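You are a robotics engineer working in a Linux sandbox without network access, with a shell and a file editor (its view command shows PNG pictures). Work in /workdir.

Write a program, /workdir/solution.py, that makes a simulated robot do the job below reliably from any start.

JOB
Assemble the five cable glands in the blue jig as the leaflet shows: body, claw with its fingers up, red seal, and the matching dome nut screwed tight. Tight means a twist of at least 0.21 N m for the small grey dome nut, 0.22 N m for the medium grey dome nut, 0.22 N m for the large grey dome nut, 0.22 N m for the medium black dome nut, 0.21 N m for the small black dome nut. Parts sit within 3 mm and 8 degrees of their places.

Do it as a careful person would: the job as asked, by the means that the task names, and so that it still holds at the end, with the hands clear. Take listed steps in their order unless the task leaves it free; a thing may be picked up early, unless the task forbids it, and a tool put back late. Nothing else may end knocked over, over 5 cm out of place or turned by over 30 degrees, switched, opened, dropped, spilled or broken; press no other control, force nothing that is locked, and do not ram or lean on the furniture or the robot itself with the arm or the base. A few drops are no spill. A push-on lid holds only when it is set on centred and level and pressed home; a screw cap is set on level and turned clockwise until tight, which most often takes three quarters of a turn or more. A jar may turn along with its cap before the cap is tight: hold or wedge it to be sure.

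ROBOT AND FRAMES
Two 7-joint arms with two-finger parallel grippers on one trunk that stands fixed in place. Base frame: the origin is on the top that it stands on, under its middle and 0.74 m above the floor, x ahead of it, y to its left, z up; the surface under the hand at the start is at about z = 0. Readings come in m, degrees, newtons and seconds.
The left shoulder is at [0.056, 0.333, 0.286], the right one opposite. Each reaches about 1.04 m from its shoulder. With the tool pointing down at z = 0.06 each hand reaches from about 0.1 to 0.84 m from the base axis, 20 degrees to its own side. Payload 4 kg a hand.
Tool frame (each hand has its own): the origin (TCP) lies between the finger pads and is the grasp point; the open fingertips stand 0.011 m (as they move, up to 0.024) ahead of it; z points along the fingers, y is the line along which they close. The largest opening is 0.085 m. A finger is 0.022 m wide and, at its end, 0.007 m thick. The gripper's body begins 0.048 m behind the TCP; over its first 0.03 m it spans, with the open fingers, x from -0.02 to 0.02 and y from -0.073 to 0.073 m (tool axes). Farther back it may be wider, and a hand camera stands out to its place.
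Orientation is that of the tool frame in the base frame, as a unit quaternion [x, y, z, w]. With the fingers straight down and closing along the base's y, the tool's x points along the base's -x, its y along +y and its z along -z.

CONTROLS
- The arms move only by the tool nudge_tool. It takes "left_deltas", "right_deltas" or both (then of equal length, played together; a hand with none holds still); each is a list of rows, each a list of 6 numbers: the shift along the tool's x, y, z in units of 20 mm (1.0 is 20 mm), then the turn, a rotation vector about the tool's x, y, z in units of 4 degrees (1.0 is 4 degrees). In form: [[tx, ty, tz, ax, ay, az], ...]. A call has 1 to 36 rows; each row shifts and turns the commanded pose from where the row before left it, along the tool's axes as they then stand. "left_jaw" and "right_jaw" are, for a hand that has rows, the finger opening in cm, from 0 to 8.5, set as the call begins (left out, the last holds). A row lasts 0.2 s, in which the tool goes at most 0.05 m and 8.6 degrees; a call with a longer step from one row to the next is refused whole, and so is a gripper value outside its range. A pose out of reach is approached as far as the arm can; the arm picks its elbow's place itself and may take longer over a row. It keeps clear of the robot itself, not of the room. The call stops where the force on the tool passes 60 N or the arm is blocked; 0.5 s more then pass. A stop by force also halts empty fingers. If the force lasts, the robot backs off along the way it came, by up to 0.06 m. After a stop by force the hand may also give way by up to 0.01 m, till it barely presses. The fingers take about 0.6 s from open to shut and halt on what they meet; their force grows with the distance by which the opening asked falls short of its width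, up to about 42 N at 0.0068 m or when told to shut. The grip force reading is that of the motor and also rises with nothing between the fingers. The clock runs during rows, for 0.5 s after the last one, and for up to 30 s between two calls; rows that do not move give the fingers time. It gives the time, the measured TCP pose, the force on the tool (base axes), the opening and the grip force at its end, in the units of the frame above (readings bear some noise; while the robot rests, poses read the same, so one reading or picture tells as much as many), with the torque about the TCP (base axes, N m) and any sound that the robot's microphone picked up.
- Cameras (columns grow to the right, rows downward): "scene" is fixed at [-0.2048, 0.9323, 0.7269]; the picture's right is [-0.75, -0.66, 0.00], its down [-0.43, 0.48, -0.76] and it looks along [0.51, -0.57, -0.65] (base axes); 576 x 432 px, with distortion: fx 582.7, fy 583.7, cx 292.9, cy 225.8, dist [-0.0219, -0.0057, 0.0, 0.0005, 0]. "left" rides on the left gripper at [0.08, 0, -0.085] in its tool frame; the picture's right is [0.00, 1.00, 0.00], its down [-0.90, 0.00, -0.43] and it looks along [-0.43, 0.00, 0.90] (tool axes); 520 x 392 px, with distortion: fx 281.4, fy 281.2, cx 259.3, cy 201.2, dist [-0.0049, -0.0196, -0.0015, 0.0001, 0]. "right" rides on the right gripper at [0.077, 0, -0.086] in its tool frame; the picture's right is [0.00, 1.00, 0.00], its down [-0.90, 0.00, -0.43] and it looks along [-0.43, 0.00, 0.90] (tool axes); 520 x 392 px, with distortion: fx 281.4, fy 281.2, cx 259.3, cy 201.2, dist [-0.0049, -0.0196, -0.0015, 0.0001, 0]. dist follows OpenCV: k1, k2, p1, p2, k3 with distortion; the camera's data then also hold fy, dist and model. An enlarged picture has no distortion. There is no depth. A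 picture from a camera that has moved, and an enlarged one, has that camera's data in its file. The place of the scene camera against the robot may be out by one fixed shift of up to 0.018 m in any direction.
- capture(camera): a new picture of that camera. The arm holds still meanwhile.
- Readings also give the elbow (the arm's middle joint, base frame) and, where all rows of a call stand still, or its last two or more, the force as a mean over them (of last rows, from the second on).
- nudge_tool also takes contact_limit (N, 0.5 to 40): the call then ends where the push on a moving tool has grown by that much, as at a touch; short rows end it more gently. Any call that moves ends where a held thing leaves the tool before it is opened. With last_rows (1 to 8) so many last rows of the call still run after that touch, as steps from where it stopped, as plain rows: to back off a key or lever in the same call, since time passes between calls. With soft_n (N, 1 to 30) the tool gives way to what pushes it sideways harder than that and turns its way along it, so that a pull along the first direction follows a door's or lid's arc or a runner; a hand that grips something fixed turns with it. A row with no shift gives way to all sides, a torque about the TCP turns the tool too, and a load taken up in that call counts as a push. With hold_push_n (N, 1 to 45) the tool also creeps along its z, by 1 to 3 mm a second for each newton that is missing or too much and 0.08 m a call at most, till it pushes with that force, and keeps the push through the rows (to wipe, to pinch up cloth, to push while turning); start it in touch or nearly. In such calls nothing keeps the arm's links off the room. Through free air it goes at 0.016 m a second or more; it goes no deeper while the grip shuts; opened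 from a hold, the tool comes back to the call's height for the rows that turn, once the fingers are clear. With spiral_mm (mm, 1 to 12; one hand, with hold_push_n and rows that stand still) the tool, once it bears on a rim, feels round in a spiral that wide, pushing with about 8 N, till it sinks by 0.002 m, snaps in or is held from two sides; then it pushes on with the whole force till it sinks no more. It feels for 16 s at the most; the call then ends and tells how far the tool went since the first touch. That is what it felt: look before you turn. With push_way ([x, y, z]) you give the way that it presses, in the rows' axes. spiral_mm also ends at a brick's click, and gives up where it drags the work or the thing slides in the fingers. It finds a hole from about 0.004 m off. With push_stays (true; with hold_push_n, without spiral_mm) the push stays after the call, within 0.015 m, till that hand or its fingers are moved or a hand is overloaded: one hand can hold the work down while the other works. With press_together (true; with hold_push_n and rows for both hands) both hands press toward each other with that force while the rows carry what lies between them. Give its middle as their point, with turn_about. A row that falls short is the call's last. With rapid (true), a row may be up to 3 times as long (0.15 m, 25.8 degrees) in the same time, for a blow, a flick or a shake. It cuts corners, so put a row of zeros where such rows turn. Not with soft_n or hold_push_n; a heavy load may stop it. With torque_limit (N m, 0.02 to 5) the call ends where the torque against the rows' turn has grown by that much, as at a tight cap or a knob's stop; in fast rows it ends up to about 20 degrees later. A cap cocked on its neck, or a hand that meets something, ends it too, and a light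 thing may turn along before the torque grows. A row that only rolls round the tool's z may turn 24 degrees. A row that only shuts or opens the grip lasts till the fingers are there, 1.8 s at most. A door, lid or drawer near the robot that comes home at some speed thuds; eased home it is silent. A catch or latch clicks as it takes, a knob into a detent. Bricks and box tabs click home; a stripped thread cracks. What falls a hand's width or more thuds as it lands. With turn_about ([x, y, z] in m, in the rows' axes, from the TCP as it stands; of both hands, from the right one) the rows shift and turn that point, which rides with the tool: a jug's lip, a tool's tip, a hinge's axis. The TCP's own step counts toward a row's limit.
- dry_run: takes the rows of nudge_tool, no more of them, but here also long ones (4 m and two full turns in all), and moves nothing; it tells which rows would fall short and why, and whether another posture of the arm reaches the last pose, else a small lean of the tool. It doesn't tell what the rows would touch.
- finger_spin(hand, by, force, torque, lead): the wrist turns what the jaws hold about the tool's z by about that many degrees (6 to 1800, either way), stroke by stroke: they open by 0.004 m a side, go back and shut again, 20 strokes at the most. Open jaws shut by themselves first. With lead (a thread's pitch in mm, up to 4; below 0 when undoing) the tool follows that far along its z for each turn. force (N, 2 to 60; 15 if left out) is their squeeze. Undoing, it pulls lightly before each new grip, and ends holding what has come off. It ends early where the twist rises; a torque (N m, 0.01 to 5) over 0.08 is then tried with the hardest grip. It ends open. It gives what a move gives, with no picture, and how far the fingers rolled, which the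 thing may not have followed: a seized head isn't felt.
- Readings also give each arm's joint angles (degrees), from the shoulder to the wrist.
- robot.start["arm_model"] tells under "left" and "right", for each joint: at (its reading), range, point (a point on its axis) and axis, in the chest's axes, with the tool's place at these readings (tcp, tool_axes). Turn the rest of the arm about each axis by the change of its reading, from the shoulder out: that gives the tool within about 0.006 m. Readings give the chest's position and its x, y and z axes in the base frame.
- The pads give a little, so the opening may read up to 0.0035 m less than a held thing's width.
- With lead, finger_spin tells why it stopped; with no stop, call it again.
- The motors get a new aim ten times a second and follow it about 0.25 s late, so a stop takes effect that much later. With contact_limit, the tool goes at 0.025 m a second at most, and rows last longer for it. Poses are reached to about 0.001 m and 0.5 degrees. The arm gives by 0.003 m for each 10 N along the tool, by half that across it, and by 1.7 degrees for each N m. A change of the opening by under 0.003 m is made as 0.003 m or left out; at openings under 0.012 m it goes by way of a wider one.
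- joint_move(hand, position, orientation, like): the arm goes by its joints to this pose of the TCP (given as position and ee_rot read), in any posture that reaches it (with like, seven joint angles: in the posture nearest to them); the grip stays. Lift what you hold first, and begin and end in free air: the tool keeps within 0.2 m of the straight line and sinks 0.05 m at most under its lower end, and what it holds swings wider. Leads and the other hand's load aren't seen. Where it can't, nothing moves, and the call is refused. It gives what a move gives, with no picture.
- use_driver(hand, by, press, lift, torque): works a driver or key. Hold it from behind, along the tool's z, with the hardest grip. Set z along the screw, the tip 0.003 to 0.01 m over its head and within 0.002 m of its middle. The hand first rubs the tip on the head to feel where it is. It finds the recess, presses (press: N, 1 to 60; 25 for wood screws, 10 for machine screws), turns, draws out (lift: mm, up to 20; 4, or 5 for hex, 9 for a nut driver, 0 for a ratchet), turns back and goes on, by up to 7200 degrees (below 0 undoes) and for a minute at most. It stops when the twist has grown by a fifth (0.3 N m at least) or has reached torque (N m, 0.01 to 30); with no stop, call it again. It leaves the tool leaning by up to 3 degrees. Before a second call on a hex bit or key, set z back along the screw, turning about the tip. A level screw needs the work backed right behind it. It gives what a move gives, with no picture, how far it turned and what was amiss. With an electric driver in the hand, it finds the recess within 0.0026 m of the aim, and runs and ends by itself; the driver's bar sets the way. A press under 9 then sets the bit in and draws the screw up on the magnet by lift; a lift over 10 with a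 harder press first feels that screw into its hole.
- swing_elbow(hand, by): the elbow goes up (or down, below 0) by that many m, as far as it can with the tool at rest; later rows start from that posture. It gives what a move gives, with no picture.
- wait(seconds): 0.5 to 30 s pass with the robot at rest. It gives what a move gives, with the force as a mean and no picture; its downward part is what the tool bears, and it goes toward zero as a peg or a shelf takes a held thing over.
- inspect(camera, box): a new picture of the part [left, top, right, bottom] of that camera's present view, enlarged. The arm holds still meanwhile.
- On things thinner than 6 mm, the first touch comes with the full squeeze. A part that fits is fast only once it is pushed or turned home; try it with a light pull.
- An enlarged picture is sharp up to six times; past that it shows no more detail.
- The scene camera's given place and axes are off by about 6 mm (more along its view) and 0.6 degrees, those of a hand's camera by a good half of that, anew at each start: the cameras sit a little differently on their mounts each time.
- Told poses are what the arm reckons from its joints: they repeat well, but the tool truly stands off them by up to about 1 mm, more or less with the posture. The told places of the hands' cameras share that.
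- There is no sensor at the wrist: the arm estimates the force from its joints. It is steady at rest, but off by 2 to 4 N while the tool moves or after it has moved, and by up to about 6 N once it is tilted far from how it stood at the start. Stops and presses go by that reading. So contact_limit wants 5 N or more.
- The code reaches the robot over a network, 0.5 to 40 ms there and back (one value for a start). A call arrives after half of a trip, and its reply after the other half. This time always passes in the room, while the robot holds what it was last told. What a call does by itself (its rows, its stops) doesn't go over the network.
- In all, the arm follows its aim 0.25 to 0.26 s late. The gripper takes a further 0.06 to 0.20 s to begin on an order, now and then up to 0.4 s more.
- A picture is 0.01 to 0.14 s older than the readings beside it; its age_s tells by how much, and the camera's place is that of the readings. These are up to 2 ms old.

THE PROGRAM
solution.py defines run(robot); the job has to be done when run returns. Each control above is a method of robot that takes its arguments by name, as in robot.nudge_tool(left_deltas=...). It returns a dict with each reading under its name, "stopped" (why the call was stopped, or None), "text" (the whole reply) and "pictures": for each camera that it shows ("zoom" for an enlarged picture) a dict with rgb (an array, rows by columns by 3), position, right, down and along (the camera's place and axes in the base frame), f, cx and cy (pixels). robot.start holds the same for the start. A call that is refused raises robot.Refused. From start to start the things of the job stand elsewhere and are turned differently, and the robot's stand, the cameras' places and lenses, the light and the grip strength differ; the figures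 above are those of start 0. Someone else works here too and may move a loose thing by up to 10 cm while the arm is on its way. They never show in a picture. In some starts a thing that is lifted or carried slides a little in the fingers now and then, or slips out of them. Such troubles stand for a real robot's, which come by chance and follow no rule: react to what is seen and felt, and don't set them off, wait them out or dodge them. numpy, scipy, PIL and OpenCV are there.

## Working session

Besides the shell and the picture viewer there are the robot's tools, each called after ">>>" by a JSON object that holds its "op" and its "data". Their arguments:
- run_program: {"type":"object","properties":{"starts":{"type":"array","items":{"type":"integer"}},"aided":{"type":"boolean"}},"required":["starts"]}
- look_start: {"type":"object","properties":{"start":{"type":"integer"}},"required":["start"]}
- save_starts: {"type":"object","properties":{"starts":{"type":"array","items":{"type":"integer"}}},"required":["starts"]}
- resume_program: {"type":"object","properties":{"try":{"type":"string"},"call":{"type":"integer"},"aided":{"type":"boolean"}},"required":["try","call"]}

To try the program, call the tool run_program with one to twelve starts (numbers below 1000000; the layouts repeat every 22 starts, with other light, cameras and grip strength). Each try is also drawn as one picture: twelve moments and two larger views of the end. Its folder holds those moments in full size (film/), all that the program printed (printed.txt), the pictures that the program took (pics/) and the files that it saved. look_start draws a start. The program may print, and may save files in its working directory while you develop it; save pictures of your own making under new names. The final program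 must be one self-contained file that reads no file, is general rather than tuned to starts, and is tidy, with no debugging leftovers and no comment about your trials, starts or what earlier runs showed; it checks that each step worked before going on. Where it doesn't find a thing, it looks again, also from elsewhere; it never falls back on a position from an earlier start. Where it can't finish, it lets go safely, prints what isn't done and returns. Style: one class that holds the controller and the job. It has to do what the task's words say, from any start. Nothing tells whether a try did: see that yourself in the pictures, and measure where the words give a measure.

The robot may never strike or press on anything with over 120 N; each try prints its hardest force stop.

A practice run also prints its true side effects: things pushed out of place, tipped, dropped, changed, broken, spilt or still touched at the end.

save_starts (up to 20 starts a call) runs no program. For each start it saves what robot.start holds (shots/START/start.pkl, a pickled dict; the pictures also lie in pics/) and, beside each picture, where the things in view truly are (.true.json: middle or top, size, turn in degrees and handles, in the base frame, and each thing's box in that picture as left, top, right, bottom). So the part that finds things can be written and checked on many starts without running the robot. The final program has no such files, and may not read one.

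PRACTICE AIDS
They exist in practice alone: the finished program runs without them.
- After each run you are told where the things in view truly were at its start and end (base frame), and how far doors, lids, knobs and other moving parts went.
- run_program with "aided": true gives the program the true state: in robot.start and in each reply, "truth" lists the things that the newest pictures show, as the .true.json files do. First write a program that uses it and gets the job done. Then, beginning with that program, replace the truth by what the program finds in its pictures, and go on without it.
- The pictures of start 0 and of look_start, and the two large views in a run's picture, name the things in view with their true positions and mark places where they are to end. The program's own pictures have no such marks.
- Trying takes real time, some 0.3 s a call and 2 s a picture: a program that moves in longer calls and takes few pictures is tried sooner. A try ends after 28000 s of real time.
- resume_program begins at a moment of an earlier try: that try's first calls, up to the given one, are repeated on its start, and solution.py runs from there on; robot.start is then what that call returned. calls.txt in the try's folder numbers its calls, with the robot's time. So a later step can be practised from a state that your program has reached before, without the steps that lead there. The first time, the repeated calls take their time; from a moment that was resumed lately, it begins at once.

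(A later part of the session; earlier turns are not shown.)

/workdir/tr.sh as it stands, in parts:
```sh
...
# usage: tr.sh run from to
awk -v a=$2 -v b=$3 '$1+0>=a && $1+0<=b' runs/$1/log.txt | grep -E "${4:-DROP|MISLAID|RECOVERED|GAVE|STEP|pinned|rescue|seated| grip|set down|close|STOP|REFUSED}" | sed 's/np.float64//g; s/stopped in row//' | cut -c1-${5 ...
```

>>> {"op": "run_program", "data": {"starts": [108,109,110,111,112,113,114,115,116,117,122,123]}}

```text
start 108: the program ran to its end; ended at 1150 s after 769 calls; force stops 0; side effects: none; picture: runs/043_start108/film.png
truly, at the start (base frame, m): small grey gland body middle [0.376, 0.405, 0.015], turned 78.0 degrees; small claw middle [0.105, 0.702, 0.009], turned -155.0 degrees; small seal middle [0.367, 0.301, 0.008], turned 138.0 degrees; medium grey gland body middle [0.402, 0.644, 0.015], turned -2.0 degrees; medium claw middle [0.135, 0.587, 0.009], turned -84.0 degrees; medium seal middle [0.417, 0.276, 0.008], turned -107.0 degrees; large grey gland body middle [0.128, 0.517, 0.015], turned -74.0 degrees; large claw middle [0.054, 0.56, 0.009], turned 179.0 degrees; large seal middle [0.142, 0.284, 0.008], turned -115.0 degrees; medium black gland body middle [0.198, 0.615, 0.015], turned -86.0 degrees; medium claw middle [0.197, 0.359, 0.009], turned 122.0 degrees; medium seal middle [0.205, 0.551, 0.008], turned -172.0 degrees; small black gland body middle [0.402, 0.54, 0.015], turned -167.0 degrees; small claw middle [0.21, 0.436, 0.009], turned -16.0 degrees; small seal middle [0.161, 0.412, 0.008], turned 142.0 degrees; small grey dome nut middle [0.393, 0.74, 0.012], turned 94.0 degrees
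truly, at the end (base frame, m): small grey gland body middle [0.292, 0.649, 0.021], turned 87.0 degrees; small seal middle [0.293, 0.649, 0.04], turned 178.0 degrees; medium grey gland body middle [0.292, 0.572, 0.021], turned 30.0 degrees; medium claw middle [0.293, 0.572, 0.035], turned -134.0 degrees; medium seal middle [0.293, 0.418, 0.04], turned -89.0 degrees; large grey gland body middle [0.292, 0.495, 0.021], turned -90.0 degrees; large seal middle [0.293, 0.496, 0.04], turned 66.0 degrees; medium black gland body middle [0.292, 0.418, 0.021], turned -151.0 degrees; medium claw middle [0.293, 0.418, 0.035], turned 124.0 degrees; medium seal middle [0.292, 0.572, 0.04], turned 167.0 degrees; small black gland body middle [0.292, 0.341, 0.021], turned 147.0 degrees; small claw middle [0.293, 0.341, 0.035], turned -50.0 degrees; small seal middle [0.293, 0.342, 0.04], turned 114.0 degrees; small grey dome nut middle [0.292, 0.649, 0.04], turned 56.0 degrees; medium grey dome nut middle [0.292, 0.572, 0.04], turned 96.0 degrees; large grey dome nut middle [0.292, 0.495, 0.04], turned -149.0 degrees
All five glands are assembled and tight.

start 109: the program ran to its end; ended at 1886 s after 921 calls; force stops 0; side effects: none; picture: runs/043_start109/film.png
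truly, at the start (base frame, m): small grey gland body middle [0.215, 0.618, 0.015], turned 47.0 degrees; small claw middle [0.489, 0.738, 0.009], turned -109.0 degrees; small seal middle [0.368, 0.353, 0.008], turned 113.0 degrees; medium grey gland body middle [0.409, 0.666, 0.015], turned 82.0 degrees; medium claw middle [0.163, 0.331, 0.009], turned 71.0 degrees; large grey gland body middle [0.369, 0.463, 0.015], turned 15.0 degrees; large claw middle [0.034, 0.722, 0.009], turned 47.0 degrees; large seal middle [0.129, 0.544, 0.008], turned -16.0 degrees; medium black gland body middle [0.386, 0.784, 0.015], turned 140.0 degrees; medium claw middle [0.113, 0.647, 0.009], turned 161.0 degrees; medium seal middle [0.101, 0.475, 0.008], turned 68.0 degrees; small black gland body middle [0.51, 0.229, 0.015], turned -119.0 degrees; small claw middle [0.044, 0.662, 0.009], turned 139.0 degrees; small seal middle [0.141, 0.152, 0.008], turned 24.0 degrees; small grey dome nut middle [0.253, 0.774, 0.012], turned 147.0 degrees; medium grey dome nut middle [0.427, 0.36, 0.012], turned 143.0 degrees
truly, at the end (base frame, m): small grey gland body middle [0.292, 0.649, 0.021], turned 27.0 degrees; small seal middle [0.43, 0.221, 0.008], turned -27.0 degrees; medium grey gland body middle [0.292, 0.572, 0.021], turned 90.0 degrees; medium claw middle [0.292, 0.418, 0.035], turned 106.0 degrees; medium seal middle [0.292, 0.417, 0.04], turned 32.0 degrees; large grey gland body middle [0.292, 0.495, 0.021], turned 29.0 degrees; large seal middle [0.292, 0.495, 0.04], turned -66.0 degrees; medium black gland body middle [0.292, 0.418, 0.021], turned 91.0 degrees; medium claw middle [0.292, 0.572, 0.035], turned 126.0 degrees; medium seal middle [0.292, 0.571, 0.04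], turned 34.0 degrees; small black gland body middle [0.293, 0.341, 0.025], turned -27.0 degrees; small claw middle [0.3, 0.345, 0.037], turned 57.0 degrees; small seal middle [0.291, 0.648, 0.04], turned 136.0 degrees; small grey dome nut middle [0.292, 0.649, 0.04], turned 111.0 degrees; medium grey dome nut middle [0.292, 0.572, 0.04], turned 161.0 degrees; large grey dome nut middle [0.292, 0.495, 0.04], turned -150.0 degrees
Not done: the small black gland lacks its claw, seal, nut.

start 110: the program ran to its end; ended at 1190 s after 787 calls; force stops 0; side effects: none; picture: runs/043_start110/film.png
truly, at the start (base frame, m): small grey gland body middle [0.185, 0.403, 0.015], turned 48.0 degrees; small claw middle [0.1, 0.531, 0.009], turned -14.0 degrees; small seal middle [0.131, 0.148, 0.008], turned -72.0 degrees; medium grey gland body middle [0.169, 0.605, 0.015], turned -150.0 degrees; medium claw middle [0.456, 0.448, 0.009], turned 67.0 degrees; medium seal middle [0.114, 0.261, 0.008], turned 128.0 degrees; large grey gland body middle [0.386, 0.438, 0.015], turned -180.0 degrees; large claw middle [0.376, 0.592, 0.009], turned 58.0 degrees; large seal middle [0.175, 0.47, 0.008], turned -10.0 degrees; medium claw middle [0.391, 0.68, 0.009], turned -180.0 degrees; medium seal middle [0.29, 0.676, 0.008], turned 175.0 degrees; small black gland body middle [0.356, 0.16, 0.015], turned 173.0 degrees; small claw middle [0.473, 0.585, 0.009], turned 82.0 degrees; small seal middle [0.399, 0.256, 0.008], turned 162.0 degrees; small grey dome nut middle [0.423, 0.501, 0.012], turned -88.0 degrees; medium grey dome nut middle [0.458, 0.252, 0.012], turned -168.0 degrees
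truly, at the end (base frame, m): small grey gland body middle [0.292, 0.549, 0.021], turned 87.0 degrees; small seal middle [0.292, 0.548, 0.04], turned 31.0 degrees; medium grey gland body middle [0.292, 0.472, 0.021], turned 149.0 degrees; medium claw middle [0.292, 0.472, 0.035], turned 76.0 degrees; medium seal middle [0.294, 0.318, 0.04], turned -179.0 degrees; large grey gland body middle [0.292, 0.395, 0.021], turned 149.0 degrees; large seal middle [0.293, 0.395, 0.04], turned -36.0 degrees; medium black gland body middle [0.292, 0.318, 0.021], turned 89.0 degrees; medium seal middle [0.292, 0.472, 0.04], turned 141.0 degrees; small black gland body middle [0.292, 0.241, 0.021], turned -153.0 degrees; small seal middle [0.292, 0.24, 0.04], turned 147.0 degrees; small grey dome nut middle [0.292, 0.549, 0.04], turned -85.0 degrees; medium grey dome nut middle [0.292, 0.472, 0.04], turned -152.0 degrees; large grey dome nut middle [0.292, 0.395, 0.04], turned 75.0 degrees; medium black dome nut middle [0.292, 0.318, 0.04], turned -175.0 degrees; small black dome nut middle [0.292, 0.241, 0.04], turned -149.0 degrees
All five glands are assembled and tight.

start 111: the program ran to its end; ended at 1369 s after 857 calls; force stops 0; side effects: none; picture: runs/043_start111/film.png
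truly, at the start (base frame, m): small grey gland body middle [0.442, 0.634, 0.015], turned -70.0 degrees; small claw middle [0.463, 0.709, 0.009], turned -36.0 degrees; small seal middle [0.464, 0.174, 0.008], turned -141.0 degrees; medium grey gland body middle [0.448, 0.459, 0.015], turned 59.0 degrees; medium claw middle [0.316, 0.686, 0.009], turned -162.0 degrees; medium seal middle [0.339, 0.207, 0.008], turned 51.0 degrees; large grey gland body middle [0.356, 0.438, 0.015], turned -131.0 degrees; large claw middle [0.137, 0.709, 0.009], turned 145.0 degrees; large seal middle [0.105, 0.222, 0.008], turned -122.0 degrees; medium black gland body middle [0.15, 0.389, 0.015], turned -127.0 degrees; medium claw middle [0.432, 0.533, 0.009], turned -58.0 degrees; medium seal middle [0.197, 0.582, 0.008], turned -16.0 degrees; small black gland body middle [0.564, 0.203, 0.015], turned 42.0 degrees; small claw middle [0.384, 0.733, 0.009], turned 94.0 degrees; small grey dome nut middle [0.088, 0.628, 0.012], turned 166.0 degrees; medium grey dome nut middle [0.438, 0.233, 0.012], turned -19.0 degrees
truly, at the end (base frame, m): small grey gland body middle [0.292, 0.599, 0.021], turned -31.0 degrees; medium grey gland body middle [0.292, 0.522, 0.021], turned 89.0 degrees; medium seal middle [0.291, 0.522, 0.04], turned 104.0 degrees; large grey gland body middle [0.292, 0.445, 0.021], turned -150.0 degrees; large claw middle [0.293, 0.446, 0.035], turned 85.0 degrees; large seal middle [0.293, 0.446, 0.04], turned 7.0 degrees; medium black gland body middle [0.292, 0.368, 0.021], turned -91.0 degrees; medium claw middle [0.291, 0.522, 0.035], turned -50.0 degrees; medium seal middle [0.294, 0.368, 0.04], turned -80.0 degrees; small black gland body middle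 [0.292, 0.291, 0.021], turned 149.0 degrees; small seal middle [0.292, 0.292, 0.04], turned -115.0 degrees; small grey dome nut middle [0.292, 0.599, 0.04], turned 94.0 degrees; medium grey dome nut middle [0.292, 0.522, 0.04], turned -15.0 degrees; large grey dome nut middle [0.292, 0.445, 0.04], turned -147.0 degrees; medium black dome nut middle [0.292, 0.368, 0.04], turned 74.0 degrees; small black dome nut middle [0.292, 0.291, 0.04], turned -143.0 degrees
All five glands are assembled and tight.

start 112: the program ran to its end; ended at 989 s after 703 calls; force stops 0; side effects: none; picture: runs/043_start112/film.png
truly, at the start (base frame, m): small grey gland body middle [0.366, 0.384, 0.015], turned 6.0 degrees; small claw middle [0.008, 0.718, 0.009], turned -51.0 degrees; small seal middle [0.4, 0.281, 0.008], turned -27.0 degrees; medium grey gland body middle [0.44, 0.641, 0.015], turned 142.0 degrees; medium claw middle [0.151, 0.284, 0.009], turned 169.0 degrees; medium seal middle [0.364, 0.642, 0.008], turned 103.0 degrees; large grey gland body middle [0.352, 0.542, 0.015], turned -147.0 degrees; large claw middle [0.113, 0.482, 0.009], turned 64.0 degrees; large seal middle [0.194, 0.436, 0.008], turned -129.0 degrees; medium black gland body middle [0.119, 0.582, 0.015], turned -172.0 degrees; medium claw middle [0.096, 0.66, 0.009], turned 176.0 degrees; medium seal middle [0.198, 0.526, 0.008], turned 67.0 degrees; small black gland body middle [0.238, 0.281, 0.015], turned 5.0 degrees; small claw middle [0.185, 0.617, 0.009], turned -113.0 degrees; small seal middle [0.379, 0.327, 0.008], turned 106.0 degrees; small grey dome nut middle [0.164, 0.742, 0.012], turned 119.0 degrees
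truly, at the end (base frame, m): small grey gland body middle [0.292, 0.649, 0.021], turned 27.0 degrees; small claw middle [0.292, 0.649, 0.035], turned -104.0 degrees; small seal middle [0.293, 0.648, 0.04], turned 23.0 degrees; medium grey gland body middle [0.292, 0.572, 0.021], turned 150.0 degrees; medium claw middle [0.293, 0.418, 0.035], turned -132.0 degrees; medium seal middle [0.293, 0.418, 0.04], turned 61.0 degrees; large grey gland body middle [0.292, 0.495, 0.021], turned -150.0 degrees; large claw middle [0.292, 0.495, 0.035], turned 13.0 degrees; large seal middle [0.293, 0.496, 0.04], turned -152.0 degrees; medium black gland body middle [0.292, 0.418, 0.021], turned 90.0 degrees; medium claw middle [0.293, 0.572, 0.035], turned 146.0 degrees; medium seal middle [0.294, 0.572, 0.04], turned 52.0 degrees; small black gland body middle [0.292, 0.341, 0.021], turned 30.0 degrees; small claw middle [0.292, 0.341, 0.035], turned -171.0 degrees; small seal middle [0.292, 0.341, 0.04], turned 103.0 degrees; small grey dome nut middle [0.292, 0.649, 0.04], turned 50.0 degrees
Not done: the small black gland lacks its nut.

start 113: the program ran to its end; ended at 1221 s after 815 calls; force stops 0; side effects: none; picture: runs/043_start113/film.png
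truly, at the start (base frame, m): small grey gland body middle [0.38, 0.223, 0.015], turned -176.0 degrees; small seal middle [0.38, 0.079, 0.008], turned -103.0 degrees; medium grey gland body middle [0.281, 0.548, 0.015], turned -95.0 degrees; medium claw middle [0.123, 0.269, 0.009], turned -20.0 degrees; large grey gland body middle [0.174, 0.375, 0.015], turned -130.0 degrees; large claw middle [0.403, 0.555, 0.009], turned 66.0 degrees; large seal middle [0.042, 0.117, 0.008], turned -137.0 degrees; medium black gland body middle [0.377, 0.4, 0.015], turned -158.0 degrees; medium seal middle [0.169, 0.165, 0.008], turned 108.0 degrees; small black gland body middle [0.401, 0.161, 0.015], turned 150.0 degrees; small claw middle [0.193, 0.101, 0.009], turned -27.0 degrees; small seal middle [0.42, 0.018, 0.008], turned 133.0 degrees; small grey dome nut middle [0.455, 0.37, 0.012], turned -77.0 degrees; medium grey dome nut middle [0.491, 0.021, 0.012], turned 32.0 degrees; large grey dome nut middle [0.437, 0.289, 0.012], turned -82.0 degrees; medium black dome nut middle [0.453, 0.447, 0.012], turned 22.0 degrees
truly, at the end (base frame, m): small grey gland body middle [0.292, 0.449, 0.021], turned -153.0 degrees; small claw middle [0.292, 0.45, 0.035], turned -136.0 degrees; small seal middle [0.29, 0.142, 0.04], turned -115.0 degrees; medium grey gland body middle [0.292, 0.372, 0.021], turned -151.0 degrees; medium claw middle [0.291, 0.218, 0.035], turned 12.0 degrees; medium seal middle [0.292, 0.219, 0.04], turned -139.0 degrees; large grey gland body middle [0.292, 0.295, 0.021], turned -151.0 degrees; large claw middle [0.293, 0.295, 0.035], turned 16.0 degrees; large seal middle [0.293, 0.294, 0.04], turned -129.0 degrees; medium black gland body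 middle [0.292, 0.218, 0.021], turned 149.0 degrees; medium claw middle [0.293, 0.372, 0.035], turned -130.0 degrees; medium seal middle [0.292, 0.372, 0.04], turned 162.0 degrees; small black gland body middle [0.292, 0.141, 0.021], turned 149.0 degrees; small claw middle [0.291, 0.141, 0.035], turned -22.0 degrees; small seal middle [0.293, 0.449, 0.04], turned -178.0 degrees; small grey dome nut middle [0.292, 0.449, 0.04], turned -30.0 degrees
All five glands are assembled and tight.

start 114: the program ran to its end; ended at 1098 s after 739 calls; force stops 0; side effects: none; picture: runs/043_start114/film.png
truly, at the start (base frame, m): small grey gland body middle [0.337, 0.148, 0.015], turned 3.0 degrees; small claw middle [0.179, 0.649, 0.009], turned -40.0 degrees; small seal middle [0.192, 0.223, 0.008], turned -51.0 degrees; medium grey gland body middle [0.414, 0.598, 0.015], turned 90.0 degrees; medium claw middle [0.33, 0.639, 0.009], turned -120.0 degrees; medium seal middle [0.15, 0.383, 0.008], turned 143.0 degrees; large grey gland body middle [0.387, 0.366, 0.015], turned -63.0 degrees; large claw middle [0.403, 0.677, 0.009], turned -1.0 degrees; large seal middle [0.441, 0.181, 0.008], turned -5.0 degrees; medium black gland body middle [0.365, 0.517, 0.015], turned -12.0 degrees; medium claw middle [0.172, 0.458, 0.009], turned -4.0 degrees; medium seal middle [0.122, 0.605, 0.008], turned -88.0 degrees; small black gland body middle [0.366, 0.251, 0.015], turned 174.0 degrees; small claw middle [0.174, 0.526, 0.009], turned -31.0 degrees; small seal middle [0.413, 0.117, 0.008], turned -81.0 degrees; small grey dome nut middle [0.205, 0.301, 0.012], turned -102.0 degrees
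truly, at the end (base frame, m): small grey gland body middle [0.292, 0.549, 0.021], turned 88.0 degrees; small claw middle [0.292, 0.241, 0.035], turned -129.0 degrees; small seal middle [0.293, 0.241, 0.04], turned -39.0 degrees; medium grey gland body middle [0.292, 0.472, 0.021], turned 89.0 degrees; medium claw middle [0.292, 0.473, 0.035], turned -141.0 degrees; medium seal middle [0.292, 0.318, 0.04], turned 118.0 degrees; large grey gland body middle [0.292, 0.395, 0.021], turned -30.0 degrees; large seal middle [0.294, 0.396, 0.04], turned 20.0 degrees; medium black gland body middle [0.292, 0.318, 0.021], turned -31.0 degrees; medium claw middle [0.292, 0.318, 0.035], turned -56.0 degrees; medium seal middle [0.293, 0.473, 0.04], turned -142.0 degrees; small black gland body middle [0.292, 0.241, 0.021], turned 148.0 degrees; small claw middle [0.293, 0.549, 0.035], turned -62.0 degrees; small seal middle [0.293, 0.549, 0.04], turned -28.0 degrees; small grey dome nut middle [0.292, 0.549, 0.04], turned -84.0 degrees; medium grey dome nut middle [0.292, 0.472, 0.04], turned -87.0 degrees
All five glands are assembled and tight.

start 115: the program ran to its end; ended at 1162 s after 789 calls; force stops 0; side effects: none; picture: runs/043_start115/film.png
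truly, at the start (base frame, m): small grey gland body middle [0.201, 0.55, 0.015], turned 137.0 degrees; small claw middle [0.127, 0.529, 0.009], turned 69.0 degrees; small seal middle [0.14, 0.391, 0.008], turned -35.0 degrees; medium grey gland body middle [0.345, 0.753, 0.015], turned 25.0 degrees; medium claw middle [0.394, 0.337, 0.009], turned -119.0 degrees; medium seal middle [0.092, 0.681, 0.008], turned -85.0 degrees; large grey gland body middle [0.364, 0.511, 0.015], turned 77.0 degrees; large claw middle [0.115, 0.618, 0.009], turned 96.0 degrees; large seal middle [0.348, 0.267, 0.008], turned 135.0 degrees; medium black gland body middle [0.379, 0.631, 0.015], turned -90.0 degrees; medium claw middle [0.152, 0.7, 0.009], turned 58.0 degrees; medium seal middle [0.032, 0.44, 0.008], turned -64.0 degrees; small black gland body middle [0.209, 0.268, 0.015], turned -86.0 degrees; small seal middle [0.195, 0.355, 0.008], turned 120.0 degrees; small grey dome nut middle [0.449, 0.679, 0.012], turned -87.0 degrees; medium grey dome nut middle [0.425, 0.27, 0.012], turned -56.0 degrees
truly, at the end (base frame, m): small grey gland body middle [0.292, 0.649, 0.021], turned 148.0 degrees; small claw middle [0.292, 0.648, 0.035], turned 28.0 degrees; small seal middle [0.292, 0.648, 0.04], turned -23.0 degrees; medium grey gland body middle [0.292, 0.572, 0.021], turned 29.0 degrees; medium claw middle [0.293, 0.572, 0.035], turned -85.0 degrees; medium seal middle [0.29, 0.418, 0.04], turned -151.0 degrees; large grey gland body middle [0.292, 0.495, 0.021], turned 91.0 degrees; large claw middle [0.291, 0.494, 0.035], turned 49.0 degrees; large seal middle [0.291, 0.494, 0.04], turned -175.0 degrees; medium black gland body middle [0.292, 0.418, 0.021],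 turned -90.0 degrees; medium claw middle [0.291, 0.418, 0.035], turned -8.0 degrees; medium seal middle [0.292, 0.572, 0.04], turned -126.0 degrees; small black gland body middle [0.292, 0.341, 0.021], turned -31.0 degrees; small claw middle [0.291, 0.341, 0.035], turned -55.0 degrees; small seal middle [0.291, 0.342, 0.04], turned 109.0 degrees; small grey dome nut middle [0.292, 0.649, 0.04], turned -145.0 degrees
All five glands are assembled and tight.

start 116: the program ran to its end; ended at 1231 s after 790 calls; force stops 0; side effects: none; picture: runs/043_start116/film.png
truly, at the start (base frame, m): small grey gland body middle [0.397, 0.556, 0.015], turned -28.0 degrees; small claw middle [0.082, 0.555, 0.009], turned 76.0 degrees; small seal middle [0.209, 0.253, 0.008], turned -178.0 degrees; medium grey gland body middle [0.311, 0.687, 0.015], turned 109.0 degrees; medium claw middle [0.107, 0.198, 0.009], turned -115.0 degrees; medium seal middle [0.152, 0.392, 0.008], turned -59.0 degrees; large grey gland body middle [0.402, 0.243, 0.015], turned -158.0 degrees; large claw middle [0.117, 0.498, 0.009], turned 132.0 degrees; large seal middle [0.024, 0.198, 0.008], turned -38.0 degrees; medium black gland body middle [0.113, 0.691, 0.015], turned 110.0 degrees; medium claw middle [0.182, 0.623, 0.009], turned -22.0 degrees; medium seal middle [0.207, 0.697, 0.008], turned 123.0 degrees; small black gland body middle [0.245, 0.202, 0.015], turned -107.0 degrees; small claw middle [0.038, 0.406, 0.009], turned 156.0 degrees; small seal middle [0.471, 0.336, 0.008], turned 167.0 degrees; small grey dome nut middle [0.209, 0.503, 0.012], turned -46.0 degrees
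truly, at the end (base frame, m): small grey gland body middle [0.292, 0.599, 0.021], turned -32.0 degrees; small seal middle [0.292, 0.598, 0.04], turned -108.0 degrees; medium grey gland body middle [0.292, 0.522, 0.021], turned 90.0 degrees; medium claw middle [0.293, 0.368, 0.035], turned -43.0 degrees; medium seal middle [0.293, 0.367, 0.04], turned -100.0 degrees; large grey gland body middle [0.292, 0.445, 0.021], turned -90.0 degrees; large claw middle [0.292, 0.445, 0.035], turned 79.0 degrees; large seal middle [0.291, 0.444, 0.04], turned 89.0 degrees; medium black gland body middle [0.292, 0.368, 0.021], turned 30.0 degrees; medium claw middle [0.292, 0.522, 0.035], turned -48.0 degrees; medium seal middle [0.293, 0.522, 0.04], turned 95.0 degrees; small black gland body middle [0.292, 0.291, 0.021], turned -93.0 degrees; small seal middle [0.291, 0.291, 0.04], turned -140.0 degrees; small grey dome nut middle [0.292, 0.599, 0.04], turned -31.0 degrees; medium grey dome nut middle [0.292, 0.522, 0.04], turned 104.0 degrees; large grey dome nut middle [0.292, 0.445, 0.04], turned -145.0 degrees
All five glands are assembled and tight.

start 117: the program ran to its end; ended at 1454 s after 892 calls; force stops 0; side effects: none; picture: runs/043_start117/film.png
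truly, at the start (base frame, m): small seal middle [0.367, 0.4, 0.008], turned 61.0 degrees; medium claw middle [0.157, 0.272, 0.009], turned -150.0 degrees; medium seal middle [0.381, 0.232, 0.008], turned 25.0 degrees; large grey gland body middle [0.443, 0.568, 0.015], turned 97.0 degrees; large claw middle [0.421, 0.481, 0.009], turned 111.0 degrees; large seal middle [0.229, 0.052, 0.008], turned -87.0 degrees; medium black gland body middle [0.434, 0.15, 0.015], turned 86.0 degrees; medium claw middle [0.232, 0.548, 0.009], turned -102.0 degrees; medium seal middle [0.217, 0.205, 0.008], turned -127.0 degrees; small black gland body middle [0.374, 0.315, 0.015], turned 92.0 degrees; small claw middle [0.361, 0.516, 0.009], turned -68.0 degrees; small seal middle [0.016, 0.209, 0.008], turned 136.0 degrees; small grey dome nut middle [0.442, 0.41, 0.012], turned 159.0 degrees; medium grey dome nut middle [0.202, 0.126, 0.012], turned -132.0 degrees; large grey dome nut middle [0.2, 0.359, 0.012], turned 95.0 degrees; medium black dome nut middle [0.199, 0.464, 0.012], turned -160.0 degrees
truly, at the end (base frame, m): small grey gland body middle [0.292, 0.449, 0.021], turned -31.0 degrees; small claw middle [0.291, 0.141, 0.035], turned 150.0 degrees; small seal middle [0.291, 0.449, 0.04], turned 62.0 degrees; medium grey gland body middle [0.292, 0.372, 0.021], turned -32.0 degrees; medium claw middle [0.292, 0.218, 0.035], turned -114.0 degrees; medium seal middle [0.292, 0.218, 0.04], turned 0.0 degrees; large grey gland body middle [0.292, 0.295, 0.021], turned 30.0 degrees; large claw middle [0.293, 0.296, 0.035], turned 51.0 degrees; large seal middle [0.293, 0.295, 0.04], turned -48.0 degrees; medium black gland body middle [0.292, 0.218, 0.021],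 turned 89.0 degrees; medium seal middle [0.291, 0.373, 0.04], turned -96.0 degrees; small black gland body middle [0.292, 0.141, 0.021], turned 28.0 degrees; small seal middle [0.291, 0.141, 0.04], turned -121.0 degrees; small grey dome nut middle [0.292, 0.449, 0.04], turned 136.0 degrees; medium grey dome nut middle [0.292, 0.372, 0.04], turned -97.0 degrees; large grey dome nut middle [0.292, 0.295, 0.04], turned 46.0 degrees
All five glands are assembled and tight.

start 122: the program ran to its end; ended at 1427 s after 914 calls; force stops 0; side effects: none; picture: runs/043_start122/film.png
truly, at the start (base frame, m): small grey gland body middle [0.146, 0.267, 0.015], turned -94.0 degrees; small claw middle [0.209, 0.345, 0.009], turned -43.0 degrees; small seal middle [0.145, 0.367, 0.008], turned -93.0 degrees; medium grey gland body middle [0.43, 0.471, 0.015], turned -166.0 degrees; medium claw middle [0.206, 0.505, 0.009], turned -153.0 degrees; medium seal middle [0.342, 0.074, 0.008], turned 178.0 degrees; large grey gland body middle [0.388, 0.295, 0.015], turned -65.0 degrees; large claw middle [0.32, 0.565, 0.009], turned -52.0 degrees; large seal middle [0.208, 0.066, 0.008], turned 121.0 degrees; medium claw middle [0.44, 0.539, 0.009], turned 81.0 degrees; medium seal middle [0.06, 0.232, 0.008], turned -38.0 degrees; small black gland body middle [0.136, 0.023, 0.015], turned -73.0 degrees; small claw middle [0.132, 0.327, 0.009], turned -153.0 degrees; small seal middle [0.451, 0.062, 0.008], turned 12.0 degrees; small grey dome nut middle [0.51, 0.552, 0.012], turned 24.0 degrees; medium grey dome nut middle [0.205, 0.185, 0.012], turned 44.0 degrees
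truly, at the end (base frame, m): small grey gland body middle [0.292, 0.449, 0.021], turned 148.0 degrees; small seal middle [0.293, 0.14, 0.04], turned -35.0 degrees; medium grey gland body middle [0.292, 0.372, 0.021], turned -152.0 degrees; medium claw middle [0.293, 0.218, 0.035], turned 125.0 degrees; medium seal middle [0.294, 0.372, 0.04], turned 126.0 degrees; large grey gland body middle [0.292, 0.295, 0.021], turned -90.0 degrees; large seal middle [0.292, 0.296, 0.04], turned 165.0 degrees; medium black gland body middle [0.292, 0.218, 0.021], turned -91.0 degrees; medium claw middle [0.293, 0.372, 0.035], turned 50.0 degrees; medium seal middle [0.293, 0.218, 0.04], turned 42.0 degrees; small black gland body middle [0.292, 0.141, 0.021], turned 148.0 degrees; small claw middle [0.292, 0.141, 0.035], turned -39.0 degrees; small grey dome nut middle [0.292, 0.449, 0.04], turned -105.0 degrees; medium grey dome nut middle [0.292, 0.372, 0.04], turned 71.0 degrees; large grey dome nut middle [0.292, 0.295, 0.04], turned -132.0 degrees; medium black dome nut middle [0.292, 0.218, 0.04], turned -86.0 degrees
All five glands are assembled and tight.

start 123: the program ran to its end; ended at 1266 s after 813 calls; force stops 0; side effects: none; picture: runs/043_start123/film.png
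truly, at the start (base frame, m): small grey gland body middle [0.311, 0.233, 0.015], turned -30.0 degrees; small claw middle [0.208, 0.682, 0.009], turned -83.0 degrees; medium grey gland body middle [0.297, 0.665, 0.015], turned 3.0 degrees; medium claw middle [0.374, 0.686, 0.009], turned -173.0 degrees; medium seal middle [0.09, 0.539, 0.008], turned -37.0 degrees; large grey gland body middle [0.333, 0.433, 0.015], turned -89.0 degrees; large claw middle [0.035, 0.711, 0.009], turned -87.0 degrees; large seal middle [0.184, 0.239, 0.008], turned 33.0 degrees; medium black gland body middle [0.334, 0.529, 0.015], turned -91.0 degrees; medium claw middle [0.12, 0.625, 0.009], turned -71.0 degrees; medium seal middle [0.085, 0.407, 0.008], turned 173.0 degrees; small black gland body middle [0.374, 0.24, 0.015], turned -94.0 degrees; small claw middle [-0.013, 0.44, 0.009], turned 79.0 degrees; small grey dome nut middle [0.341, 0.595, 0.012], turned 101.0 degrees; medium grey dome nut middle [0.397, 0.347, 0.012], turned 127.0 degrees; large grey dome nut middle [0.164, 0.546, 0.012], turned -176.0 degrees
truly, at the end (base frame, m): small grey gland body middle [0.242, 0.599, 0.021], turned 28.0 degrees; small seal middle [0.241, 0.291, 0.04], turned 93.0 degrees; medium grey gland body middle [0.242, 0.522, 0.021], turned -31.0 degrees; medium claw middle [0.241, 0.522, 0.035], turned 178.0 degrees; medium seal middle [0.242, 0.522, 0.04], turned -76.0 degrees; large grey gland body middle [0.242, 0.445, 0.021], turned -90.0 degrees; large seal middle [0.24, 0.444, 0.04], turned 102.0 degrees; medium black gland body middle [0.242, 0.368, 0.021], turned -91.0 degrees; medium seal middle [0.24, 0.368, 0.04], turned 98.0 degrees; small black gland body middle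 [0.242, 0.291, 0.021], turned -92.0 degrees; small claw middle [0.242, 0.291, 0.035], turned -56.0 degrees; small seal middle [0.241, 0.599, 0.04], turned 168.0 degrees; small grey dome nut middle [0.242, 0.599, 0.04], turned 48.0 degrees; medium grey dome nut middle [0.242, 0.522, 0.04], turned 164.0 degrees; large grey dome nut middle [0.242, 0.445, 0.04], turned 36.0 degrees; medium black dome nut middle [0.242, 0.368, 0.04], turned -45.0 degrees
All five glands are assembled and tight.
```

```bash
cd /workdir; grep -n -E "MISLAID|STEP.*False" runs/043_start109/log.txt | head -5 | cut -c1-160;  grep -n -E "MISLAID|STEP.*False" runs/043_start112/log.txt | head -5| cut -c1-160; echo; grep -E "^[0-9]+ (survey|furniture)" runs/043_start112/log.txt | cut -c1-700; tail -25 runs/043_start112/log.txt | cut -c1-200
```

```text
23:93 STEP body 2 False True
37:112 STEP body 1 False True
65:152 STEP body 0 False True
93:199 STEP claw 2 False True
107:224 STEP seal 2 False True
23:94 STEP body 2 False True
37:114 STEP body 1 False True
44:130   MISLAID body 1 [0.118, 0.583, -0.0] None
45:130 STEP body 1 True False
80:212 STEP body 0 False True

71 survey body0b(0.238,0.281):0.73 body0(0.366,0.383):0.77 body1(0.440,0.642):0.91 body1b(0.118,0.582):0.70 body2(0.353,0.542):0.89 claw0(0.007,0.718):0.75 claw0(0.184,0.616):0.67 claw1(0.095,0.660):0.78 claw1(0.151,0.284):0.69 claw2(0.112,0.481):0.78 nut0b(0.561,0.242):0.66 nut0(0.164,0.741):0.85 nut1b(0.440,0.555):0.66 nut1(0.432,0.212):0.91 nut2(0.450,0.344):0.85 seal0(0.400,0.281):0.93 seal0(0.378,0.328):0.93 seal1(0.364,0.642):0.91 seal1(0.197,0.526):0.93 seal2(0.194,0.436):0.89
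71 furniture [[[0.18, -0.61, -1.0], [0.38, -0.36, 0.27]], [[0.21, -0.22, -1.0], [0.41, 0.22, 0.27]]] [(array([ 0.266, -0.093]), 0.078), (array([0.274, 0.117]), 0.077)]
972 STEP nut 0 True False
973 look nut 0 [0.561, 0.242] nut0b:0.70 slant 8
973   refine nut 0.71 [0.031, -0.055] off [0.025, 0.203, -0.002]
973   plan None
973 STEP nut 0 True False
974 look nut 0 [0.561, 0.242] nut0b:0.71 slant 8
974   refine nut 0.70 [0.031, -0.008] off [0.249, 0.219, 0.081]
974   plan None
974 STEP nut 0 True False
975 look nut 0 [0.561, 0.242] nut0b:0.70 slant 8
975   refine nut 0.71 [0.03, -0.104] off [0.132, 0.225, 0.038]
975   plan None
975 STEP nut 0 True False
977 look nut 0 [0.561, 0.242] nut0b:0.70 slant 8
977   refine nut 0.70 [0.023, -0.043] off [0.15, 0.162, 0.044]
977   plan None
977 STEP nut 0 True False
978 look nut 0 [0.561, 0.242] nut0b:0.70 slant 8
978   refine nut 0.70 [0.055, -0.059] off [0.046, 0.177, 0.005]
978   plan None
978 STEP nut 0 True False
983   seated nut 0 0.83 [-0.181, -0.616] tilt 0.1 0.83
985   seated nut 1 0.82 [-0.364, -0.355] tilt 0.0 0.82
986   seated nut 2 0.83 [-0.94, 0.53] tilt 0.7 0.84
988   seated nut 1 0.76 [-0.584, -0.155] tilt 0.4 0.77
```

```bash
cd /workdir; grep -n "MISLAID" runs/043_start109/log.txt | head -3 | cut -c1-160; T=$(grep "MISLAID" runs/043_start109/log.txt | head -1 | cut -d' ' -f1); awk -v a=$((T-30)) -v b=$((T+330)) '$1+0>=a && $1+0<=b' runs/043_start109/log.txt | sed 's/np.float64//g' | grep -v -E "carry|aside|examine| plan |hover" | cut -c1-170 | head -90; echo; for r in runs/043_start{108,112}; do grep -E "^[0-9]+ (furniture)" $r/log.txt | cut -c1-300; done; ls runs/*_start{2,24,46,68,90}/log.txt 2>/dev/null | xargs grep -H furniture | cut -c1-260
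```

```text
261:494   MISLAID claw 0 [0.293, 0.34, 0.026] None
268:530   MISLAID claw 0 [0.302, 0.346, 0.045] None
289:738   MISLAID claw 0 [0.292, 0.34, 0.0] None
478   feel [6.0, 6.8, -4.5] [-3.0, 3.6, 11.9] None t: 478.5
478   track 0.83 5.0 off [0.185, 0.319, -0.211] [3.73, 0.0, -1.94] [-0.0, 20.71, -0.0] w -1.3
478   set down [0.422, 0.214, 0.032] tilt 0 lean -33 0.6
484   track 0.76 0.5 off [3.33, -2.6, 0.82]
488   lower left -0.0 [-0.12, -1.5] [-1.9, -0.3, 7.2] None
488   track 0.74 0.3 off [0.98, -2.16, -0.32]
491 STEP seal 0 True False
494   seated claw 0 0.12 [1.38, -0.68] tilt 8.3 0.16
494   MISLAID claw 0 [0.293, 0.34, 0.026] None
496   close [([0.315, 0.309, 0.023], 89, 0.48), ([0.297, 0.309, 0.036], 84, 0.39), ([0.29, 0.334, 0.031], 35, 0.38)]
507   close [([0.301, 0.346, 0.045], 155, 0.44), ([0.287, 0.335, 0.019], 40, 0.29), ([0.3, 0.344, 0.038], 29, 0.26)]
507   pinned [0.301, 0.346, 0.045] tilt 155 0.44 low 24.8
507   rescue ('22.47', 0.02, 0.034, 155, [-0.002, 0.0, 0.017])
525   lower left -0.9 [-0.212, -0.011] [0.1, -0.9, 2.9] None
527   grip -0.4 21.9 0.11 [-2.73, 0.89]
530   MISLAID claw 0 [0.302, 0.346, 0.045] None
531   close [([0.304, 0.299, 0.013], 94, 0.36), ([0.289, 0.335, 0.031], 34, 0.34), ([0.322, 0.319, 0.046], 117, 0.33)]
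550   close [([0.29, 0.343, 0.031], 34, 0.37), ([0.301, 0.346, 0.032], 10, 0.37), ([0.303, 0.344, 0.047], 168, 0.36)]
569   close [([0.303, 0.346, 0.046], 156, 0.39), ([0.289, 0.342, 0.03], 33, 0.38), ([0.3, 0.343, 0.037], 26, 0.36)]
582   close [([0.303, 0.346, 0.045], 158, 0.37), ([0.3, 0.343, 0.037], 25, 0.36), ([0.301, 0.346, 0.046], 150, 0.31)]
605   close [([0.431, 0.22, 0.015], 172, 0.56), ([0.43, 0.22, 0.011], 4, 0.52), ([0.429, 0.219, 0.016], 146, 0.41)]
613   close [([0.431, 0.22, 0.016], 172, 0.48), ([0.43, 0.22, 0.009], 4, 0.44), ([0.43, 0.221, 0.016], 154, 0.4)]
613   pinned [0.431, 0.22, 0.016] tilt 172 0.48 low -2.8
700 survey nut0(0.252,0.773):0.80 nut0b(0.360,0.254):0.69 nut1(0.427,0.360):0.79 nut1b(0.387,0.594):0.68 nut2(0.452,0.466):0.91 seal0(0.433,0.222):0.86
700 furniture [[[0.18, -0.61, -1.0], [0.38, -0.36, 0.27]], [[0.2, -0.61, -1.0], [0.4, -0.48, 0.27]], [[0.21, -0.22, -1.0], [0.41, 0.22, 0.27]], [[0.22, -0.61, -1.0], [0.4
738 survey nut0b(0.360,0.254):0.69 nut0(0.252,0.773):0.87 nut1b(0.387,0.594):0.68 nut1(0.427,0.360):0.81 nut2(0.452,0.466):0.91 seal0(0.433,0.222):0.86
738 furniture [[[0.18, -0.61, -1.0], [0.38, -0.36, 0.27]], [[0.2, -0.61, -1.0], [0.4, -0.48, 0.27]], [[0.21, -0.22, -1.0], [0.41, 0.22, 0.27]], [[0.22, -0.61, -1.0], [0.4
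738   MISLAID claw 0 [0.292, 0.34, 0.0] None
738 STEP claw 0 True False
744   close [([0.284, 0.316, 0.042], 88, 0.37), ([0.289, 0.341, 0.031], 36, 0.36), ([0.302, 0.316, 0.042], 94, 0.35)]
763   close [([0.29, 0.337, 0.03], 34, 0.39), ([0.302, 0.344, 0.046], 168, 0.36), ([0.302, 0.347, 0.038], 20, 0.33)]
778   close [([0.298, 0.34, 0.031], 26, 0.41), ([0.303, 0.346, 0.046], 153, 0.38), ([0.302, 0.344, 0.047], 169, 0.31)]
778   pinned [0.298, 0.34, 0.031] tilt 26 0.41 low 26.3
799   close [([0.29, 0.343, 0.03], 34, 0.41), ([0.303, 0.346, 0.045], 154, 0.4), ([0.304, 0.345, 0.044], 133, 0.37)]
812   close [([0.303, 0.346, 0.045], 158, 0.38), ([0.293, 0.336, 0.032], 36, 0.33), ([0.303, 0.345, 0.044], 137, 0.31)]

69 furniture [[[0.18, -0.61, -1.0], [0.38, -0.36, 0.27]], [[0.21, -0.22, -1.0], [0.41, 0.22, 0.27]], [[0.21, -0.61, -1.0], [0.42, -0.39, 0.27]]] [(array([ 0.267, -0.092]), 0.077), (array([0.274, 0.117]), 0.076)]
71 furniture [[[0.18, -0.61, -1.0], [0.38, -0.36, 0.27]], [[0.21, -0.22, -1.0], [0.41, 0.22, 0.27]]] [(array([ 0.266, -0.093]), 0.078), (array([0.274, 0.117]), 0.077)]
runs/024_start24/log.txt:70 furniture [[[0.18, -0.61, -1.0], [0.38, -0.36, 0.27]], [[0.21, -0.22, -1.0], [0.41, 0.22, 0.27]]] [(array([ 0.266, -0.092]), 0.078), (array([0.273, 0.116]), 0.076)]
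runs/028_start46/log.txt:70 furniture [[[0.18, -0.61, -1.0], [0.38, -0.36, 0.27]], [[0.21, -0.22, -1.0], [0.41, 0.22, 0.27]], [[0.22, -0.54, -1.0], [0.42, -0.39, 0.27]], [[0.27, -0.19, -1.0], [0.47, -0.02, 0.27]]] [(array([ 0.269, -0.094]), 0.079), (array([0.2
runs/028_start46/log.txt:210 furniture [[[0.18, -0.61, -1.0], [0.38, -0.36, 0.27]], [[0.21, -0.22, -1.0], [0.41, 0.22, 0.27]], [[0.22, -0.54, -1.0], [0.42, -0.39, 0.27]], [[0.27, -0.19, -1.0], [0.47, -0.02, 0.27]]] [(array([ 0.269, -0.094]), 0.079), (array([0.
runs/028_start46/log.txt:361 furniture [[[0.18, -0.61, -1.0], [0.38, -0.36, 0.27]], [[0.21, -0.22, -1.0], [0.41, 0.22, 0.27]], [[0.22, -0.54, -1.0], [0.42, -0.39, 0.27]], [[0.27, -0.19, -1.0], [0.47, -0.02, 0.27]]] [(array([ 0.269, -0.094]), 0.079), (array([0.
runs/028_start46/log.txt:402 furniture [[[0.18, -0.61, -1.0], [0.38, -0.36, 0.27]], [[0.21, -0.22, -1.0], [0.41, 0.22, 0.27]], [[0.22, -0.54, -1.0], [0.42, -0.39, 0.27]], [[0.27, -0.19, -1.0], [0.47, -0.02, 0.27]]] [(array([ 0.269, -0.094]), 0.079), (array([0.
runs/028_start46/log.txt:633 furniture [[[0.18, -0.61, -1.0], [0.38, -0.36, 0.27]], [[0.21, -0.22, -1.0], [0.41, 0.22, 0.27]], [[0.22, -0.54, -1.0], [0.42, -0.39, 0.27]], [[0.27, -0.19, -1.0], [0.47, -0.02, 0.27]]] [(array([ 0.269, -0.094]), 0.079), (array([0.
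runs/031_start68/log.txt:72 furniture [[[0.18, -0.61, -1.0], [0.38, -0.37, 0.27]], [[0.2, -0.58, -1.0], [0.4, -0.4, 0.27]], [[0.21, -0.22, -1.0], [0.41, 0.22, 0.27]], [[0.22, -0.57, -1.0], [0.42, -0.4, 0.27]], [[0.27, -0.21, -1.0], [0.48, -0.07, 0.27]]] [(arra
runs/033_start90/log.txt:70 furniture [[[0.18, -0.61, -1.0], [0.38, -0.36, 0.27]], [[0.21, -0.22, -1.0], [0.41, 0.22, 0.27]], [[0.22, -0.53, -1.0], [0.42, -0.39, 0.27]]] [(array([ 0.267, -0.09 ]), 0.077), (array([0.274, 0.117]), 0.076)]
```

View /workdir/runs/043_start112/pics/000_scene.png

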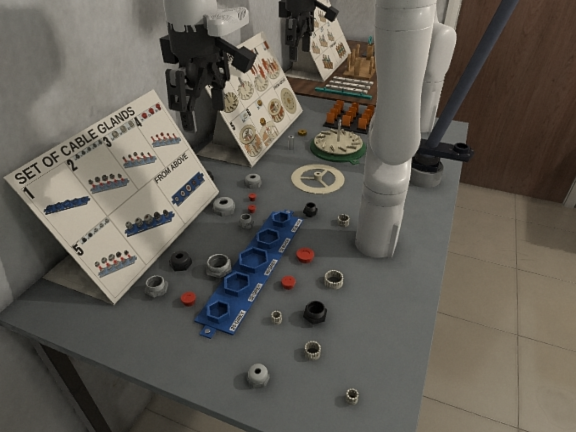

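```bash
cd /workdir; grep -n "def find_furniture" -A75 src/c_find.py
```

```text
249:def find_furniture(views, jig, parts):
250-    """Big bright things round the jig: leaflet boards as boxes in the jig's frame, and the rest as columns."""
251-    local = grid((-0.3, -0.6), (0.36, 0.45), 0, 0.003)
252-    points, seen, bright = jig.centre + local @ jig.turn.T, 0, 0
253-    for view in views:
254-        rgb, valid = flatten(view, points)
255-        near = valid & (abs(local[..., 0]) < 0.17) & (abs(local[..., 1]) < 0.3)
256-        if near.sum() > 1000:
257-            seen, bright = seen + valid, bright + (valid & (rgb.mean(2) > 1.55 * np.median(rgb[near].mean(1))))
258-    share = bright / np.maximum(seen, 1)
259-    for part in parts:
260-        share *= np.linalg.norm(points - part.centre, axis=-1) > girth(part) + 0.008
261-    mask = cv2.morphologyEx((share > 0.6).astype(np.uint8), cv2.MORPH_CLOSE, np.ones((5, 5)))
262-    fronts = mask * np.roll((share < 0.15) & (seen > 0), 4, 0) * (local[..., 0] > 0.1)
263-    fronts = cv2.morphologyEx(fronts.astype(np.uint8), cv2.MORPH_CLOSE, np.ones((1, 15)))
264-    boards, clutter = [], []
265-    for blob in blobs(cv2.morphologyEx(fronts, cv2.MORPH_OPEN, np.ones((1, 41)))):
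266-        low, high = local[blob].min(0), local[blob].max(0)
267-        boards.append((low - [0.003, 0.006, 1], np.array([low[0] + BOARD_DEPTH, high[1] + 0.006, BOARD_HEIGHT])))
268-    for blob in blobs(mask):
269-        middle, radius = cv2.minEnclosingCircle(points[blob][:, :2].astype(np.float32))
270-        if 0.05 < radius < 0.1 and blob.sum() * 0.003 ** 2 > 1.3 * radius ** 2:
271-            clutter.append((np.array(middle), radius, 0.03))
272-    return boards, clutter
273-
274-
275-def find_plate(view):
276-    """Middle of the pocket row and rotation of the jig (x away from its labels), or None."""
277-    pitch = 0.002
278-    low, high = footprint(view, 0.008)
279-    points = grid(np.maximum(low, view.eye[:2] - 0.5), np.minimum(high, view.eye[:2] + 0.5), 0.008, pitch)
280-    rgb, valid = flatten(view, points)
281-    table = np.median(rgb[valid], axis=0)
282-    blue = cv2.morphologyEx(((hue_of(rgb, table)[1] > 0.55) & valid).astype(np.uint8), cv2.MORPH_CLOSE, np.ones((3, 3)))
283-    labels = cv2.connectedComponents(blue)[1]
284-    for label in np.argsort(-np.bincount(labels.ravel())[1:])[:4] + 1:
285-        spots = points[labels == label][:, :2]
286-        if len(spots) * pitch ** 2 < 0.018:
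287-            break
288-        corners = cv2.boxPoints(cv2.minAreaRect(spots.astype(np.float32)))
289-        across, along = sorted((corners[1] - corners[0], corners[2] - corners[1]), key=np.linalg.norm)
290-        if 0.07 < np.linalg.norm(across) < 0.11 and 0.35 < np.linalg.norm(along) < 0.45:
291-            centre, turn = np.r_[corners.mean(0), 0], spin(UP * np.arctan2(across[1], across[0]))
292-            local = (points - centre) @ turn
293-            strip = (abs(local[..., 1]) < 0.18) & (abs(abs(local[..., 0]) - 0.033) < 0.005)
294-            if rgb[strip & (local[..., 0] > 0)][:, 0].mean() > rgb[strip & (local[..., 0] < 0)][:, 0].mean():
295-                turn = turn @ yawed(180)
296-            return SimpleNamespace(centre=centre + 0.004 * turn[:, 0], turn=turn)
297-    return None
```

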